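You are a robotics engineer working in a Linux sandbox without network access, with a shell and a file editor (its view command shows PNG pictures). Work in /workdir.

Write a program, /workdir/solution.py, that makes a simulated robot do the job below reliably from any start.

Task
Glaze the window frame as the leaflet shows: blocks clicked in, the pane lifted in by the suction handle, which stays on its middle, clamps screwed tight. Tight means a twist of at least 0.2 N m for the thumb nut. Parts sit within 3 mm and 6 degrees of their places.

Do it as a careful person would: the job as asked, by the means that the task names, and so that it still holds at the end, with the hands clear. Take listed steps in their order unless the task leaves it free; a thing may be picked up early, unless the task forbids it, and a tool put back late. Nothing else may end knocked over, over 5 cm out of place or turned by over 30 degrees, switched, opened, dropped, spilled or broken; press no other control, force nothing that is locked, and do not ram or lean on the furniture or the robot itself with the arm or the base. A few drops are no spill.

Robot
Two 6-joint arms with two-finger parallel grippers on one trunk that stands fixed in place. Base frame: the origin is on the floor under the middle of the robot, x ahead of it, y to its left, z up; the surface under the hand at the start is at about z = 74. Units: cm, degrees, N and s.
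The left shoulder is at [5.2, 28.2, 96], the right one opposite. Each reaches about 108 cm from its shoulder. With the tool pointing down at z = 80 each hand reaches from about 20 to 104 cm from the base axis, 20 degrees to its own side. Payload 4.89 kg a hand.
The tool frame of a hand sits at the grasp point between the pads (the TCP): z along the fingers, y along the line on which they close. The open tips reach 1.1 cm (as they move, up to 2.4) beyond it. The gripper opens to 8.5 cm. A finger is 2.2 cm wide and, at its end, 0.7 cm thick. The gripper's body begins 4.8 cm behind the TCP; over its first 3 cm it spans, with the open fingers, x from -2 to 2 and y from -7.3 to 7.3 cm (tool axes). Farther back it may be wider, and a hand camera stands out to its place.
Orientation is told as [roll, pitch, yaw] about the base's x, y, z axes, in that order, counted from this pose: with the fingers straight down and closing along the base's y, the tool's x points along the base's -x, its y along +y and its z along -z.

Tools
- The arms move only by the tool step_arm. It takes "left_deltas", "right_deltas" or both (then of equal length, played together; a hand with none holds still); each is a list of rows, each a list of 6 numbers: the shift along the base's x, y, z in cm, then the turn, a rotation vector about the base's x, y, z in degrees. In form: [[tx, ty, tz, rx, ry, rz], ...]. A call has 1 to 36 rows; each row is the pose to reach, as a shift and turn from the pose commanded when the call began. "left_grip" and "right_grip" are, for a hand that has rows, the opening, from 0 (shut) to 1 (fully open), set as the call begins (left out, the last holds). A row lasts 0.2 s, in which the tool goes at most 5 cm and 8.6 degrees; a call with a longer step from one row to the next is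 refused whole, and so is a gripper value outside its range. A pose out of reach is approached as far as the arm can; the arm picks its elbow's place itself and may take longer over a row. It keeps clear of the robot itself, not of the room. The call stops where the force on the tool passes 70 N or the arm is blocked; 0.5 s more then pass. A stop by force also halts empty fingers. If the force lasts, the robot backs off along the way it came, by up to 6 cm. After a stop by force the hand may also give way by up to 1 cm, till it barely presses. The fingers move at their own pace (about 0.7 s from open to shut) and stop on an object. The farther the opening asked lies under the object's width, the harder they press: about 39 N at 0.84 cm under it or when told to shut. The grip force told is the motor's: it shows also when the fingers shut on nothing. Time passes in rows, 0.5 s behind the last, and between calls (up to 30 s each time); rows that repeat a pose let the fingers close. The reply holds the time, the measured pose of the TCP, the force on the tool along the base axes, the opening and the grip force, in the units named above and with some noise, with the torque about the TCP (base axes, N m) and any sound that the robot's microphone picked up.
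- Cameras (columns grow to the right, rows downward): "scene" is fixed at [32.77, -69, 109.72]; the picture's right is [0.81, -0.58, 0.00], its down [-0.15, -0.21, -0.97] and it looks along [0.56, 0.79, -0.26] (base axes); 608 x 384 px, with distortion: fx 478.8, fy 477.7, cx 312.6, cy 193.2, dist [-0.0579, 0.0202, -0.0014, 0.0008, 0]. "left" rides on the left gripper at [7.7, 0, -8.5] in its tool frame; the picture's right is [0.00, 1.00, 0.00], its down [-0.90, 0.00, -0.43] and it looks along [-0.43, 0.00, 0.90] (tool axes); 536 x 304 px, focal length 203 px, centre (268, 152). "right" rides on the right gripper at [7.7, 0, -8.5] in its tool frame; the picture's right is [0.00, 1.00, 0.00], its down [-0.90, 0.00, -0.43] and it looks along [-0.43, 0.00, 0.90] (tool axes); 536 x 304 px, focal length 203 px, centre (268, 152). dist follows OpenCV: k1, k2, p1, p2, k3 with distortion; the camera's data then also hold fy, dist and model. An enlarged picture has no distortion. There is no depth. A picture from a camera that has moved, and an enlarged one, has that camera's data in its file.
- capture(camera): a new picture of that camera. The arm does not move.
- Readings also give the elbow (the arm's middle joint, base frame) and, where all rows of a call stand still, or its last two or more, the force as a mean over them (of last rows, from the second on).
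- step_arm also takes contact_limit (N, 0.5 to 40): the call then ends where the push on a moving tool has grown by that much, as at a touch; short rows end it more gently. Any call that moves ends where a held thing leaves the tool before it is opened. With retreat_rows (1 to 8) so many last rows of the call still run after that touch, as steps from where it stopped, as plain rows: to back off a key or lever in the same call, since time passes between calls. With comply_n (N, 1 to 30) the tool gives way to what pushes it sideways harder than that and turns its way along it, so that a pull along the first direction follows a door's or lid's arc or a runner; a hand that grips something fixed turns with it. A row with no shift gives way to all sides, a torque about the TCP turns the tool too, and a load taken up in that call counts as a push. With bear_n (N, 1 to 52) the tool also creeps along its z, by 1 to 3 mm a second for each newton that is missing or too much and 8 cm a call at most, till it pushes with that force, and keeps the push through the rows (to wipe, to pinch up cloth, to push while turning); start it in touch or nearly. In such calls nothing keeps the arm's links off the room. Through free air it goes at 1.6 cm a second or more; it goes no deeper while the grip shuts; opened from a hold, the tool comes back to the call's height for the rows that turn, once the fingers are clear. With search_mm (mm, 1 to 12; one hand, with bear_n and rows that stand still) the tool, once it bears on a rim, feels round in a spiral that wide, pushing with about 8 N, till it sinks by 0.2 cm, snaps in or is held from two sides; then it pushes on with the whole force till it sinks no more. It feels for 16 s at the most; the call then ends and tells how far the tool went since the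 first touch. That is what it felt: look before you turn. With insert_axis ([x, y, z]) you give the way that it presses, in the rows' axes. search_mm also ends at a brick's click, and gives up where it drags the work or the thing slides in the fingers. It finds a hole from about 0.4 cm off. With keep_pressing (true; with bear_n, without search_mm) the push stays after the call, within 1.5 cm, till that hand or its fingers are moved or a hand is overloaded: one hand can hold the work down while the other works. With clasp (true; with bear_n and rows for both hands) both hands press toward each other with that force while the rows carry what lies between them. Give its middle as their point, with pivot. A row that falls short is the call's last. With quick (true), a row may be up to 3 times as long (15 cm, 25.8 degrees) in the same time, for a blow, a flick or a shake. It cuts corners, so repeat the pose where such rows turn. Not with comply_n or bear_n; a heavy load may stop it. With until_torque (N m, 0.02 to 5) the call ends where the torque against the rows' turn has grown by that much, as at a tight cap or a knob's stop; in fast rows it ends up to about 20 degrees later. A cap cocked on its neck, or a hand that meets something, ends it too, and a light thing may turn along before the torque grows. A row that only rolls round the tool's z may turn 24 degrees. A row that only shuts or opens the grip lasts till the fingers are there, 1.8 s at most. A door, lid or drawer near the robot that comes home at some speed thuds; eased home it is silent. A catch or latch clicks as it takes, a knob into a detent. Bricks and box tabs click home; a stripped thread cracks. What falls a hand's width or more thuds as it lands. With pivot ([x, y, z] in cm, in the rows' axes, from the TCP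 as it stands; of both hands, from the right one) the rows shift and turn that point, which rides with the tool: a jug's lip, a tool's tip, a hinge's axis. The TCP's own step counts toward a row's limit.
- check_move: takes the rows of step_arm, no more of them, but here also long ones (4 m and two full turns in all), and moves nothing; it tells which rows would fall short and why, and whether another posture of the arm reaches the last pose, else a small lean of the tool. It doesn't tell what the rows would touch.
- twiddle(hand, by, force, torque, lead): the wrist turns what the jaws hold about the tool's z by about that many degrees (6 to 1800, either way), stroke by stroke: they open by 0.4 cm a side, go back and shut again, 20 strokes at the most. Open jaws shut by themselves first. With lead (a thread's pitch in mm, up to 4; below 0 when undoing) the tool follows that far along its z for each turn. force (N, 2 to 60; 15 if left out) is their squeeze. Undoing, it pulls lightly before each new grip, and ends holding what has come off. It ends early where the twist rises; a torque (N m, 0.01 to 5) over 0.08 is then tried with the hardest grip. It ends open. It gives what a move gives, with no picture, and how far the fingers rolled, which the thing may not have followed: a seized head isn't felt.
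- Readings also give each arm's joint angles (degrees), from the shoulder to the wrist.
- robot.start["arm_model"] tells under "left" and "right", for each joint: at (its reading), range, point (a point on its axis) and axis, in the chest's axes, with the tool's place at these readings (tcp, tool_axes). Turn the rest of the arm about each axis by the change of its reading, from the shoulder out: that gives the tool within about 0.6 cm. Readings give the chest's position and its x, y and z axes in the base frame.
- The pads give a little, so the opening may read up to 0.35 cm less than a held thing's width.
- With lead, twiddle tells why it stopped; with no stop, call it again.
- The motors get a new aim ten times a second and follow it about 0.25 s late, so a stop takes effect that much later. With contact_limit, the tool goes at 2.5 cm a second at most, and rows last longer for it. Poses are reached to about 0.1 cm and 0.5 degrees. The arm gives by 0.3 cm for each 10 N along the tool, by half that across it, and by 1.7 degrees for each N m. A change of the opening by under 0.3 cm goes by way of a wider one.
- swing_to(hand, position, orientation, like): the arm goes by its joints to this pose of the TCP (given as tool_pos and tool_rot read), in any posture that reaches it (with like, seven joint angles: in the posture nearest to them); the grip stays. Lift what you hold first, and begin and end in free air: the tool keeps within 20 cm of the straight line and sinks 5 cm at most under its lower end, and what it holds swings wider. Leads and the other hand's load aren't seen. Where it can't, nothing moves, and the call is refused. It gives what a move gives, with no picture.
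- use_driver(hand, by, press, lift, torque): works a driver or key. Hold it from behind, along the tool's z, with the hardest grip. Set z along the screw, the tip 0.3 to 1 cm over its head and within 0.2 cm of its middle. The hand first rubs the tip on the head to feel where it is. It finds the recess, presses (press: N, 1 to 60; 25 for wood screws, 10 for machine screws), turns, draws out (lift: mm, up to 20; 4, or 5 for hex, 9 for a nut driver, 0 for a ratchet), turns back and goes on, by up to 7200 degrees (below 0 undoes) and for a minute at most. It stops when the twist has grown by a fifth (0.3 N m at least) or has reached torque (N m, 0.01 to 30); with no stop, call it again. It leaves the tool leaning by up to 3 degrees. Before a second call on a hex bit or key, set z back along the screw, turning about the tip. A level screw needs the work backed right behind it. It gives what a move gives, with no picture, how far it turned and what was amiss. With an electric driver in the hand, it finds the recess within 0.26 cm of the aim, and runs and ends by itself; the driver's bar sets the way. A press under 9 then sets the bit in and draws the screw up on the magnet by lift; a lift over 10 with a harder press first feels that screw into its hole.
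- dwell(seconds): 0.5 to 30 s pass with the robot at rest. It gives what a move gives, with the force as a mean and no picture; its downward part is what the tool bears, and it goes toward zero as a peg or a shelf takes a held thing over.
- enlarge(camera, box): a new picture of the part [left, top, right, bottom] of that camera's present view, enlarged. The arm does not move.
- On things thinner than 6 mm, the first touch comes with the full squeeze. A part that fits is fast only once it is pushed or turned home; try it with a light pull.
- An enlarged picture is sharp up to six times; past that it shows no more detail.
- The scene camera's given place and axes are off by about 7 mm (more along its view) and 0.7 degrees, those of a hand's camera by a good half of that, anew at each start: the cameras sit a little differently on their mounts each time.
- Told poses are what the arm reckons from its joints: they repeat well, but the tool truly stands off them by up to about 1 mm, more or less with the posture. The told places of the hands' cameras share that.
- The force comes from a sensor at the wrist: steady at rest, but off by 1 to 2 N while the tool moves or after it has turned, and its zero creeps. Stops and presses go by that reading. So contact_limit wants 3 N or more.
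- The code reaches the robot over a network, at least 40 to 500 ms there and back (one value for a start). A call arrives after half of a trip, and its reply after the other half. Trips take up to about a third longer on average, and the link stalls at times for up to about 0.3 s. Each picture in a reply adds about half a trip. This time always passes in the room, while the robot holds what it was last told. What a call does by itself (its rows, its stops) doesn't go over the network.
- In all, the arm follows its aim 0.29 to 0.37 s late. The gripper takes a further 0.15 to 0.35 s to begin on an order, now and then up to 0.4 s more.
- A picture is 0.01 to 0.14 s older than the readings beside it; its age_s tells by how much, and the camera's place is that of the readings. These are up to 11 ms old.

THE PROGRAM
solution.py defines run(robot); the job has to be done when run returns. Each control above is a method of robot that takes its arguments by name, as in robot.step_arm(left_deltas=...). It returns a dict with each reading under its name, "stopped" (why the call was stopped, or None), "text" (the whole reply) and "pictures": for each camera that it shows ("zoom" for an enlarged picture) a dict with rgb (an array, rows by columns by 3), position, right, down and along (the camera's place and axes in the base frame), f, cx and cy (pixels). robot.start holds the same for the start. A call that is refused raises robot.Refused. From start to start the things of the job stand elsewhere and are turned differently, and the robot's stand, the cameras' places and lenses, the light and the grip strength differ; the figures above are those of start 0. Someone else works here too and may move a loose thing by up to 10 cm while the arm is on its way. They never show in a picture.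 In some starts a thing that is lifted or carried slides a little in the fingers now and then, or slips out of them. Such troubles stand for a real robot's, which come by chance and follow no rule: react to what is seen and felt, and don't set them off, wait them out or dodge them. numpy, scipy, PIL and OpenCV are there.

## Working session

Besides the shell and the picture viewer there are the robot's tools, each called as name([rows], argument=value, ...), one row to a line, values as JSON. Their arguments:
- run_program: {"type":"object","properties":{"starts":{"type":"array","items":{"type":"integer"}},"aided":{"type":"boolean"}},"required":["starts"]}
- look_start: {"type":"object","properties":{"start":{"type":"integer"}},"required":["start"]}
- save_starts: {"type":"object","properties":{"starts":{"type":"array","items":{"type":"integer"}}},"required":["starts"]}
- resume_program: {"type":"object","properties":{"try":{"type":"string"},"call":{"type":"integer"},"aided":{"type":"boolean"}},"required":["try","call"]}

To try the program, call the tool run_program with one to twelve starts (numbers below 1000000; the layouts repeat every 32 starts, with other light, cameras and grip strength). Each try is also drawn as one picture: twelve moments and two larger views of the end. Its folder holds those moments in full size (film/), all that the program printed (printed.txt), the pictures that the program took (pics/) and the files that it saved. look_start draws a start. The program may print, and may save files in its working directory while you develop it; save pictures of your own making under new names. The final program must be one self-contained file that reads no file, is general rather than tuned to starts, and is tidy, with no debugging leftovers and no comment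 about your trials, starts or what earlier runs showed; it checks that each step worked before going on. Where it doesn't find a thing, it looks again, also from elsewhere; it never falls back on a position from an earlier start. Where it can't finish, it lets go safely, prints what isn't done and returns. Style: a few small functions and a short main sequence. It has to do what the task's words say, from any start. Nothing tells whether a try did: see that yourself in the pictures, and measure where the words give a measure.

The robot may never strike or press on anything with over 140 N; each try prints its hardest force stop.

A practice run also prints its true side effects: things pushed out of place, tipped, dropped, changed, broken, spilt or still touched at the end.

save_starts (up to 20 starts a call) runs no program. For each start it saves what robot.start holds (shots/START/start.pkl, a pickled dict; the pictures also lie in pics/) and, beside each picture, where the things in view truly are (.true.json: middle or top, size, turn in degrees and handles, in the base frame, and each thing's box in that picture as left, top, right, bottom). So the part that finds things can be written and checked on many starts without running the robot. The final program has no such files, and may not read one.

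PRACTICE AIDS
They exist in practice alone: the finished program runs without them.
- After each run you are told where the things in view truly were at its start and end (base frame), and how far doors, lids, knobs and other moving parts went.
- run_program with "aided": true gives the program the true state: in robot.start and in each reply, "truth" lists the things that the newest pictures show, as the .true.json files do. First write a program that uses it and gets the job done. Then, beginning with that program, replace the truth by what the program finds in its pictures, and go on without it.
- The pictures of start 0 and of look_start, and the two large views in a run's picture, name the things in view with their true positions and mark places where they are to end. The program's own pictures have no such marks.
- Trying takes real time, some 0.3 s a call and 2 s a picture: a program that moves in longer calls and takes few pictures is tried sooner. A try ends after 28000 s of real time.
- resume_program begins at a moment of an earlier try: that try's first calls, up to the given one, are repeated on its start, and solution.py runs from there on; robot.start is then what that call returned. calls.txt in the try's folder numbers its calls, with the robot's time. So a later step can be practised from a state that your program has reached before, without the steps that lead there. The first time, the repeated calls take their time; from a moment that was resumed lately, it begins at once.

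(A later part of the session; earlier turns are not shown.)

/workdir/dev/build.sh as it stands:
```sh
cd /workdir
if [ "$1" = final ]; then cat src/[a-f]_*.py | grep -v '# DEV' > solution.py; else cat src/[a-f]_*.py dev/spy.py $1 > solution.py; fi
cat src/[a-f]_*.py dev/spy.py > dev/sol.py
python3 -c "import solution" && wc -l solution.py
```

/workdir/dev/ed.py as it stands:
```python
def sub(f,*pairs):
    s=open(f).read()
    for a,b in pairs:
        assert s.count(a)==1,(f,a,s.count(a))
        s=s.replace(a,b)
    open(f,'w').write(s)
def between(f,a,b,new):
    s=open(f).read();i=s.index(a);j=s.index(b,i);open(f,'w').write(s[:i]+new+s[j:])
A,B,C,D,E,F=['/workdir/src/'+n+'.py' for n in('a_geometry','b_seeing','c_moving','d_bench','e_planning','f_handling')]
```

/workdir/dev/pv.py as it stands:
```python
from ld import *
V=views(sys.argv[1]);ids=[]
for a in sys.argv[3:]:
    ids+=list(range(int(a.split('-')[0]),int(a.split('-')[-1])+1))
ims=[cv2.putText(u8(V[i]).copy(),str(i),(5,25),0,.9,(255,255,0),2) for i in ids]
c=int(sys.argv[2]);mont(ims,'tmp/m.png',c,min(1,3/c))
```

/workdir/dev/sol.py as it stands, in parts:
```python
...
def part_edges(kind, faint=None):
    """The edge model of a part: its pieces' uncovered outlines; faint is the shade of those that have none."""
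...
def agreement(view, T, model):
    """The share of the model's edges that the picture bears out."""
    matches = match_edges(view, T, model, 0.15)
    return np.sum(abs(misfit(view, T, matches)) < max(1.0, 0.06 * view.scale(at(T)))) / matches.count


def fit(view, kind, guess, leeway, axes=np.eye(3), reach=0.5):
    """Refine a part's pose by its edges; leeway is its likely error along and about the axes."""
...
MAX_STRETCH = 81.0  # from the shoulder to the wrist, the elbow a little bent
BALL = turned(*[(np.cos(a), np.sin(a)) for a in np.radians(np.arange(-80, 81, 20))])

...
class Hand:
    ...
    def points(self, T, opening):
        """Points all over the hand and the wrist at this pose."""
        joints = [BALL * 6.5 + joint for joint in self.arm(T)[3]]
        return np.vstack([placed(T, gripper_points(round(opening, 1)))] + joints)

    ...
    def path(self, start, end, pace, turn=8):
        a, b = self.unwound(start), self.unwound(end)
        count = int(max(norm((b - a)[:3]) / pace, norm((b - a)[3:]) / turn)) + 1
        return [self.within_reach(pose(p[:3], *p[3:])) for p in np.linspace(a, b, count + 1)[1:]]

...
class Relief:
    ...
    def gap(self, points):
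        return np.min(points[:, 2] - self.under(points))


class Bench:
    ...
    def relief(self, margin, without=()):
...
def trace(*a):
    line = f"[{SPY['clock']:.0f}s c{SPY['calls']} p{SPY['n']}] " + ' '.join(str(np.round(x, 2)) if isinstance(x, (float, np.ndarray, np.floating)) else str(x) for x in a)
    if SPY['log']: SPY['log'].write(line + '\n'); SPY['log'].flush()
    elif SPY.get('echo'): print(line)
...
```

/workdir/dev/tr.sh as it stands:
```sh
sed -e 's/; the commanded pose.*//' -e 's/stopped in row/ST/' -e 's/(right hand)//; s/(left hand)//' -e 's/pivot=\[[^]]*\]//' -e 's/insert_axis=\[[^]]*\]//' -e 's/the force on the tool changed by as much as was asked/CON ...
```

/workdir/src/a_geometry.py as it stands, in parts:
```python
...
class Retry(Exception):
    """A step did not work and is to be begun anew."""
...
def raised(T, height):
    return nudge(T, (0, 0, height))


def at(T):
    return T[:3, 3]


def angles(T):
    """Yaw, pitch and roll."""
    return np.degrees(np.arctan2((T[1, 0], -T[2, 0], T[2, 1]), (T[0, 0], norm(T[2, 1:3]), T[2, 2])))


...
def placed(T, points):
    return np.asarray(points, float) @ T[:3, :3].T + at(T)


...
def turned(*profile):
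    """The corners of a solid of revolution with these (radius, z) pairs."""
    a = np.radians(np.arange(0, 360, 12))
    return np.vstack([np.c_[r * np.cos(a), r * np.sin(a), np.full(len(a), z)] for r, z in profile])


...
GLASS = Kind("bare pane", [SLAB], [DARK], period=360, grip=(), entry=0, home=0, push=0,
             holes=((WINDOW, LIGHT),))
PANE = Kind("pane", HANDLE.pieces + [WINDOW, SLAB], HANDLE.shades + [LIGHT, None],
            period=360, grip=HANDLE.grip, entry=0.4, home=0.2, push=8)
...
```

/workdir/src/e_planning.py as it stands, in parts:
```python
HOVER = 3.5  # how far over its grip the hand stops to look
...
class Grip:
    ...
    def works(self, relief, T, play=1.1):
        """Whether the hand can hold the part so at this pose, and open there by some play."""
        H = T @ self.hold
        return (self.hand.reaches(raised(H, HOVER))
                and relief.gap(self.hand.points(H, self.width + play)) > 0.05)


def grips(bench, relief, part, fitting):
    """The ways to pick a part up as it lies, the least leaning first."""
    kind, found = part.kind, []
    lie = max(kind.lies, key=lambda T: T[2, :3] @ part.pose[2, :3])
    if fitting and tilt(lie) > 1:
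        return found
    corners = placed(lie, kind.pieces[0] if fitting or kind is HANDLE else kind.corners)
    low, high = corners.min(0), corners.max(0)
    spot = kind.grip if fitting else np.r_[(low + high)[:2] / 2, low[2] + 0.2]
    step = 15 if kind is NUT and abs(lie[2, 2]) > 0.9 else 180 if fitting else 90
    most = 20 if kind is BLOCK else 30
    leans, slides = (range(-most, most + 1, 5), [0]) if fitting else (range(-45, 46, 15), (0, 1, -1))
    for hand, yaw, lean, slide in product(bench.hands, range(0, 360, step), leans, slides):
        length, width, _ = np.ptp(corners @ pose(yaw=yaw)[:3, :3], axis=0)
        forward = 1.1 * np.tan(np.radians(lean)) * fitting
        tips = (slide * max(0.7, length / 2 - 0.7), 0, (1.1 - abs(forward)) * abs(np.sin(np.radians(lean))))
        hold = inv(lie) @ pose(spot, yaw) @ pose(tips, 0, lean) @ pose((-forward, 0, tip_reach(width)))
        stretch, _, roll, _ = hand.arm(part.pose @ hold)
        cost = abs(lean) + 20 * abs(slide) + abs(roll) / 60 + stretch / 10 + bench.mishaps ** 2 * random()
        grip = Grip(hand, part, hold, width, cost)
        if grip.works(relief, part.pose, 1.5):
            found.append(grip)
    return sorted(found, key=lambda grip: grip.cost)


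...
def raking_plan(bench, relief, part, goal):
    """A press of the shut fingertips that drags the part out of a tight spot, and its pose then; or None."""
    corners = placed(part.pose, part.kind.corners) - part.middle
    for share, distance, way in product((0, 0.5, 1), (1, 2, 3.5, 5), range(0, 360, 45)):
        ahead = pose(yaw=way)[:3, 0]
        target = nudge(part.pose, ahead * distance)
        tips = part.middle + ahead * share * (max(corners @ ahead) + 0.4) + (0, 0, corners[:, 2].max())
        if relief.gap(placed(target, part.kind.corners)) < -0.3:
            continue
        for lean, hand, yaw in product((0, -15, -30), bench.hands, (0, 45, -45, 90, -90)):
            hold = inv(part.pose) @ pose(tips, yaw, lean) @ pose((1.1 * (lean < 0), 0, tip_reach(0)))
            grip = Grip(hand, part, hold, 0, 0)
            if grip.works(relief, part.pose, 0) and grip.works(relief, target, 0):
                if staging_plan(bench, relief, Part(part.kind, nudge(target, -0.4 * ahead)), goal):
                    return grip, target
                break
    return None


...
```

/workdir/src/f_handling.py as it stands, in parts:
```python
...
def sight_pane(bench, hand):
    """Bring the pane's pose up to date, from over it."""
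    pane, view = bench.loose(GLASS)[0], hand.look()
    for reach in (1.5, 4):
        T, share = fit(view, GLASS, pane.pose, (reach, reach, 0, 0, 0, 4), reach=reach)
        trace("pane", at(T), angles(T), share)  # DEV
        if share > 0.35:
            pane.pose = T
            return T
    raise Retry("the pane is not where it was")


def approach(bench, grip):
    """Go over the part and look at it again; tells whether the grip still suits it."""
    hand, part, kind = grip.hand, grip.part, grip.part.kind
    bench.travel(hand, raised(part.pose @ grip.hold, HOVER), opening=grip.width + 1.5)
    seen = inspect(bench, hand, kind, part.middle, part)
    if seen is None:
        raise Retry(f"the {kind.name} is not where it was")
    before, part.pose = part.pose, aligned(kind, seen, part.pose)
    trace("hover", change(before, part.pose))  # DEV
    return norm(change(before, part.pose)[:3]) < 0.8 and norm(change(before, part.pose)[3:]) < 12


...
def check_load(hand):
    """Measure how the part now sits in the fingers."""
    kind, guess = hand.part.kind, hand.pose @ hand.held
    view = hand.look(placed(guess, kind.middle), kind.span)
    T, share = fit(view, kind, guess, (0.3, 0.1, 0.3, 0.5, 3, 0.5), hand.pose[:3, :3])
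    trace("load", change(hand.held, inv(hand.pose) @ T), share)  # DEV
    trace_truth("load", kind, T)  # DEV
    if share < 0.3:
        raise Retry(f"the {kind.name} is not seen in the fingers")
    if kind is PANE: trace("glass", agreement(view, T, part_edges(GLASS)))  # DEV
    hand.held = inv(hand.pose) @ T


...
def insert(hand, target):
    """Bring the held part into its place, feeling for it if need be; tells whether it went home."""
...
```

View /workdir/tmp/m.png

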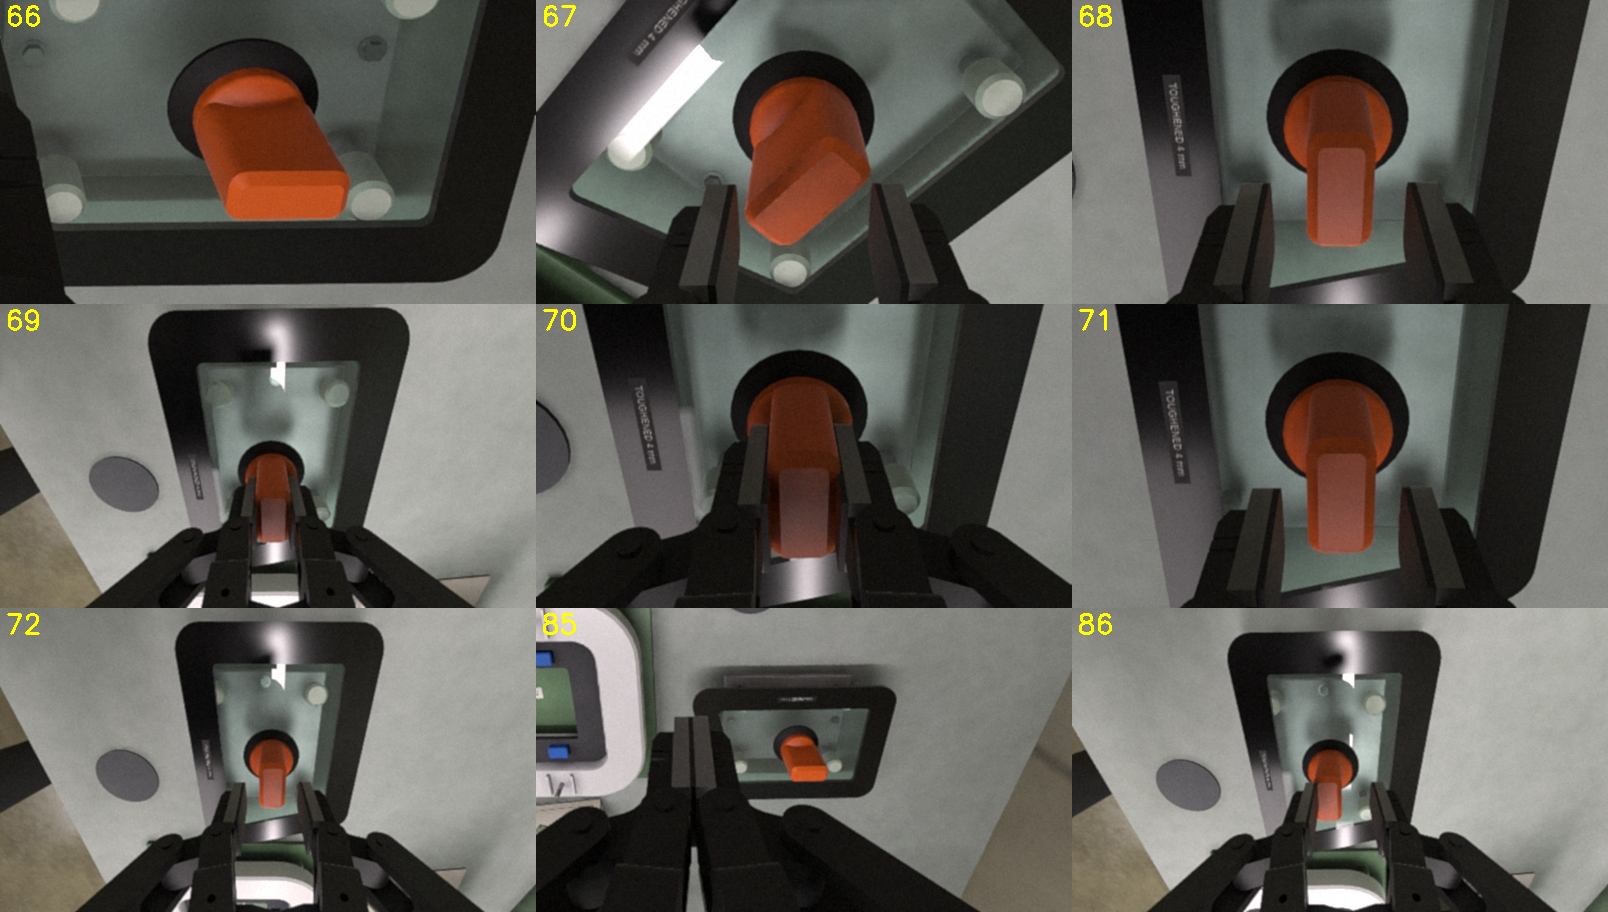

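```bash
cd /workdir && echo glass; grep -h '\] glass' runs/01[2-8]*/trace.txt | awk '{print $NF}' | sort -n | tr '\n' ' '; echo; echo pane;  grep -h '\] pane ' runs/01[2-8]*/trace.txt | awk '{print $NF}' | sort -n | tr '\n' ' '; echo; echo load; grep -h '\] load ' runs/01[4-8]*/trace.txt | awk '{print $NF}' | sort -n | head -30| tr '\n' ' '; echo; sh dev/tr.sh 018_start68 | grep -E 'PLAN|RETRY|INJECT' | cut -c1-200 | sed -n 10,26p
```

```text
glass
0.15 0.18 0.18 0.5 0.52 0.59 0.65 0.73 0.74 
pane
0.01 0.01 0.01 0.01 0.01 0.01 0.01 0.01 0.02 0.1 0.11 0.11 0.11 0.11 0.11 0.11 0.11 0.11 0.41 0.59 0.64 0.69 0.72 0.74 0.77 0.78 0.78 0.78 0.79 0.79 0.8 0.8 0.8 0.81 0.83 0.83 0.83 0.84 0.84 0.85 0.85 0.86 0.86 0.86 0.86 0.86 0.86 0.86 0.87 0.87 0.87 
load
0.4 0.42 0.43 0.49 0.57 0.57 0.58 0.59 0.59 0.63 0.63 0.66 0.67 0.7 0.71 0.71 0.72 0.72 0.74 0.74 0.75 0.75 0.75 0.77 0.77 0.77 0.77 0.77 0.78 0.79 
[242s c144 p76] PLAN setting block right [86.57  5.37 77.84] [ 43.36 -30.     0.  ] [62.   -0.05 74.04] [ -0. -30.   0.] staging_plan tilts 0.0 0.0
[252s c147 p77] PLAN setting block left [85.65  5.17 78.7 ] [-162.35   18.79    3.64] [61.22 -0.05 75.13] [180.  15.   0.] staging_plan tilts 86.18 90.0
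[262s c150 p78] PLAN setting block left [86.78  5.4  78.77] [-36.83 -12.98   0.46] [86.2   5.55 77.14] [ 0.02 -0.    0.  ] fitting_plan tilts 12.99 0.0
[266s c152 p79] PLAN setting block right [86.41  5.33 77.84] [ 38.96 -45.     0.  ] [62.   -0.05 74.04] [ -0. -45.   0.] staging_plan tilts 0.0 0.0
[276s c155 p80] PLAN setting block left [86.2   5.04 78.33] [115.68   9.22  -6.01] [86.2   5.55 77.14] [ 0.02 -0.    0.  ] fitting_plan tilts 10.99 0.0
[286s c158 p81] PLAN setting block right [86.49  5.51 77.6 ] [-38.22 -17.35   7.06] [86.2   5.55 77.14] [  0.02 -15.     0.  ] fitting_plan tilts 7.18 0.0
[295s c161 p82] PLAN setting block left [86.72  5.24 77.6 ] [ 0.  0. -0.] [84.72  5.24 77.6 ] [ 0.  0. -0.] raking_plan tilts 7.18 7.18
[305s c164 p83] PLAN setting block right [86.29  5.72 78.19] [-36.8    7.84  16.3 ] [86.2   5.55 77.14] [  0.02 -10.     0.  ] fitting_plan tilts 24.12 0.0
[334s c178 p86] PLAN setting block right [ 73.34 -25.52  74.04] [20.66 -0.    0.  ] [86.2  -3.05 77.14] [ 0.02 -0.    0.  ] fitting_plan tilts 0.0 0.0
[347s c185 p87] INJECT setting block 7 17 [83.89 -7.1  83.29]
[347s c185 p87] RETRY INJECTED: the held thing left the tool
[370s c209 p105] PLAN setting block right [ 72.92 -20.69  74.04] [-25.7  -0.    0. ] [86.2  -3.05 77.14] [ 0.02 -0.    0.  ] fitting_plan tilts 0.0 0.0
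[395s c221 p108] PLAN setting block right [ 85.71 -21.62  75.13] [-85.4  45.    0. ] [ 69.51 -23.05  74.04] [ -0. -45.   0.] staging_plan tilts 90.0 0.0
[398s c223 p109] PLAN setting block right [ 85.86 -22.58  74.04] [ 4.68 -0.    0.  ] [74.8   5.55 77.14] [ 0.02 -0.    0.  ] fitting_plan tilts 0.0 0.0
[417s c234 p112] PLAN setting block left [ 82.75 -14.02  74.84] [-45. -15.   0.] [ 82.75 -15.02  74.84] [-45. -15.   0.] raking_plan tilts 0.0 0.0
[427s c237 p113] RETRY the setting block is not where it was
[454s c260 p129] PLAN setting block left [ 82.77 -14.02  74.84] [-45. -15.   0.] [ 82.77 -15.02  74.84] [-45. -15.   0.] raking_plan tilts 0.0 0.0
```

```bash
cd /workdir && grep '\] pane ' runs/01[2-8]*/trace.txt | awk '$NF<0.66' | cut -c1-140;  python3 dev/pv.py 018_start68 3 77-83 113 130
```

```text
runs/012_start1/trace.txt:[188s c101 p42] pane [84.5  31.82 78.9 ] [90.09  0.    0.  ] 0.59
runs/012_start1/trace.txt:[244s c136 p58] pane [85.67 32.22 78.9 ] [92.55  0.    0.  ] 0.01
runs/012_start1/trace.txt:[272s c154 p69] pane [85.77 32.29 78.9 ] [92.38  0.    0.  ] 0.01
runs/012_start1/trace.txt:[302s c172 p80] pane [85.29 32.3  78.9 ] [89.84  0.    0.  ] 0.01
runs/012_start1/trace.txt:[330s c190 p91] pane [85.68 32.13 78.9 ] [92.09  0.    0.  ] 0.02
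runs/012_start1/trace.txt:[359s c208 p102] pane [85.44 32.19 78.9 ] [89.96  0.    0.  ] 0.01
runs/012_start1/trace.txt:[387s c226 p113] pane [85.69 32.21 78.9 ] [91.83  0.    0.  ] 0.01
runs/012_start1/trace.txt:[414s c244 p124] pane [85.4  31.94 78.9 ] [90.31  0.    0.  ] 0.01
runs/012_start1/trace.txt:[442s c262 p135] pane [85.57 32.23 78.9 ] [90.37  0.    0.  ] 0.01
runs/012_start1/trace.txt:[471s c280 p146] pane [84.99 31.92 78.9 ] [87.88  0.    0.  ] 0.01
runs/012_start2/trace.txt:[224s c106 p43] pane [89.49 31.97 78.9 ] [90.02  0.    0.  ] 0.64
runs/012_start2/trace.txt:[324s c150 p62] pane [89.84 29.76 78.9 ] [92.48  0.    0.  ] 0.11
runs/012_start2/trace.txt:[377s c176 p76] pane [89.86 30.19 78.9 ] [92.45  0.    0.  ] 0.11
runs/012_start2/trace.txt:[430s c202 p90] pane [89.84 30.25 78.9 ] [92.51  0.    0.  ] 0.11
runs/012_start2/trace.txt:[481s c228 p104] pane [89.86 29.63 78.9 ] [92.47  0.    0.  ] 0.11
runs/012_start2/trace.txt:[533s c254 p118] pane [89.85 29.79 78.9 ] [92.52  0.    0.  ] 0.11
runs/012_start2/trace.txt:[587s c280 p132] pane [89.82 29.91 78.9 ] [92.42  0.    0.  ] 0.11
runs/012_start2/trace.txt:[640s c306 p146] pane [89.87 29.89 78.9 ] [92.44  0.    0.  ] 0.11
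runs/012_start2/trace.txt:[692s c332 p160] pane [89.83 29.81 78.9 ] [92.48  0.    0.  ] 0.11
runs/012_start2/trace.txt:[745s c358 p174] pane [89.81 30.32 78.9 ] [92.54  0.    0.  ] 0.1
runs/018_start79/trace.txt:[252s c155 p69] pane [85.12 27.19 78.9 ] [90.57 -0.    0.  ] 0.41
```

View /workdir/tmp/m.png

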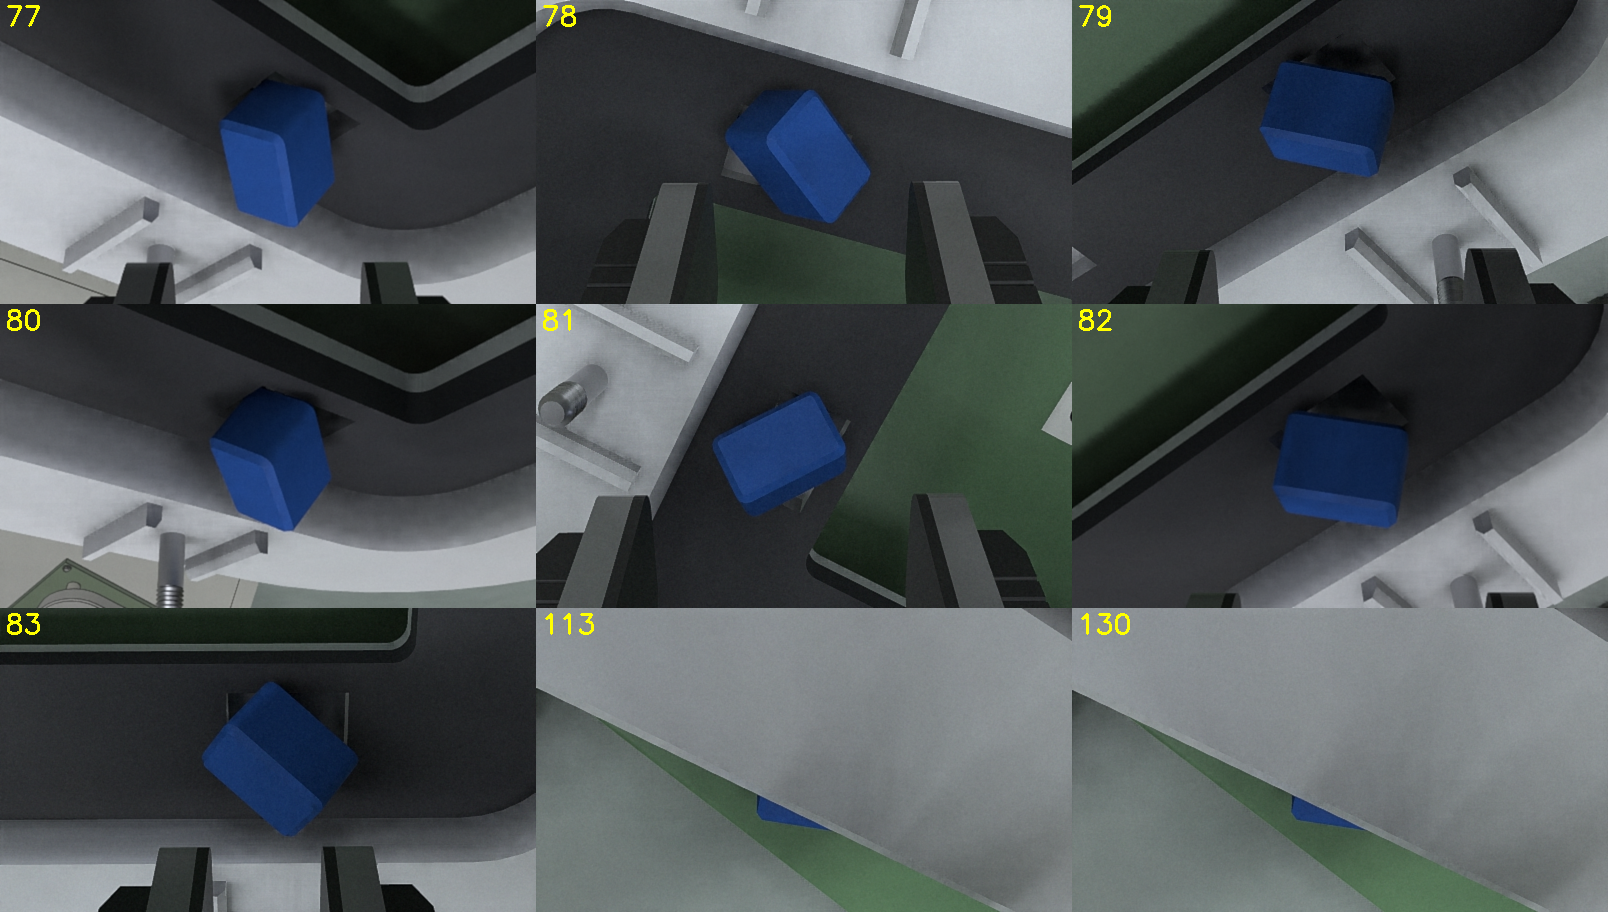

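```bash
cd /workdir && cat > tmp/e.py <<'EOF'
import sys;sys.path.insert(0,'dev')
from ed import *
sub(C,('''BALL = turned(''','''CAMERA = (-7.7, 0, 8.5)  # in the hand
BALL = turned('''))
sub(E,('''                and relief.gap(self.hand.points(H, self.width + play)) > 0.05)
''','''                and relief.gap(self.hand.points(H, self.width + play)) > 0.05)

    def sees(self, relief):
        """Whether nothing hides the part from the hand that hovers over it."""
        eye = placed(raised(self.part.pose @ self.hold, HOVER), CAMERA)
        return relief.gap(np.linspace(self.part.middle, eye, 30)[3:]) > 0
'''),
('''    return sorted(found, key=lambda grip: grip.cost)''','''    return sorted(found, key=lambda grip: (not grip.sees(relief), grip.cost))'''),
('''            if grip.works(relief, part.pose, 0) and grip.works(relief, target, 0):''','''            if grip.sees(relief) and grip.works(relief, part.pose, 0) and grip.works(relief, target, 0):'''))
between(F,'''    for reach in (1.5, 4):''','''def approach''','''    fits = [fit(view, GLASS, pane.pose, (reach, reach, 0, 0, 0, 4), reach=reach) for reach in (0.7, 1.5, 4)]
    T, share = max(fits, key=lambda pair: pair[1])
    trace("pane", at(T), angles(T), share)  # DEV
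    if share < 0.45:
        raise Retry("the pane is not where it was")
    pane.pose = T
    return T


''')
sub(F,('''    hand.held = inv(hand.pose) @ T
''','''    if kind is PANE and agreement(view, T, part_edges(GLASS)) < 0.2:
        raise Retry("the pane has not come with the handle")
    hand.held = inv(hand.pose) @ T
'''))
EOF
python3 tmp/e.py && sh dev/build.sh && cd dev && cd .. && timeout 550 python3 dev/t14.py | tail -20
```

```text
1225 solution.py
0 [80.5 10. ] bL0 bL0 bR0 bR0 hL0 pL0 cR0> cL0 cR-20 cR-10 cR-25 nL0 nR-25 nR0 nR0 4.1
1 [80.5  0. ] bL0 bR0 bR0 bR0 hL0 pL0 cR-15 cR-5 cR0 cR0 nL-5 nR-10 nR0 nR0 3.0
2 [85.5  0. ] bL-5 bR-10 bR0 bR0 hL0 pL0 cR-30 cR15 cR0 cR-45> cL0 nL-20 nR-25 nR0 nR0 5.4
3 [85.5 -5. ] bR-15 bR-5 bR0 bR0 hL0 pL10 cR-20 cR-10 cR-15> cR0 cR30> cR0 nR-30 nR-20 nR0 nR0 4.2
4 [80.5  0. ] bL0 bR0 bR0 bR0 hL0 pL0 cR-15 cR-5 cR0 cR0 nL-5 nR-10 nR0 nR-10 1.4
5 [85.5 10. ] bL0 bL-5 bL-5 bR0 hL0 pL0 cR0> cL-5 cR-30 cR-5 cR-5 nL-10 nL-30 nR0 nR-30 3.2
6 [ 85.5 -10. ] bR-5 bR0 bR0 bR0 hL0 pL20 cR-15 cR-10 cR-5 cR-15> cR0 nR-25 nR-15 nR0 nR-15 3.2
7 [80.5  5. ] bL0 bL0 bR0 bR0 hL0 pL0 cR-25 cR10 cR0 cR0 nL0 nR-15 nR0 nR0 3.1
8 [ 85.5 -10. ] bR-5 bR0 bR0 bR0 hL0 pL20 cR-15 cR-10 cR0 cR-25 nR-25 nR-15 nR0 nR0 5.8
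9 [80.5  0. ] bL0 bR0 bR0 bR0 hL0 pL0 cR-15 cR-5 cR0 cR-15> cL0 nL-5 nR-10 nR0 nR-5 2.2
10 [80.5  0. ] bR-10 bR0 bR0 bR0 hL0 pL0 cR-15 cR5 cR0 cR-15> cL0 nL-5 nR-10 nR0 nR0 1.9
11 [80.5 -5. ] bR0 bR0 bR0 bR10 hL0 pL0 cR10 cR0 cR0 cR0> cR0 nL-10 nR-5 nR0 nR0 2.9
12 [80.5  0. ] bR-10 bR0 bR0 bR0 hL0 pL0 cR15 cR5 cR0 cR-15> cL0 nL-5 nR-10 nR0 nR0 2.9
13 [80.5 -5. ] bR0 bR0 bR0 bR0 hL0 pL0 cR-10 cR-5 cR-10 cR-30> cR0 nR-15 nR-5 nR0 nR0 2.9
14 [80.5  0. ] bL0 bR0 bR0 bR0 hL0 pL0 cR-15 cR5 cR0 cR-30 nL-5 nR-10 nR0 nR-10 2.4
15 [80.5 -5. ] bR0 bR0 bR0 bR0 hL0 pL0 cR10 cR0 cR0 cR0 nL-10 nR-5 nR0 nR0 3.0
```

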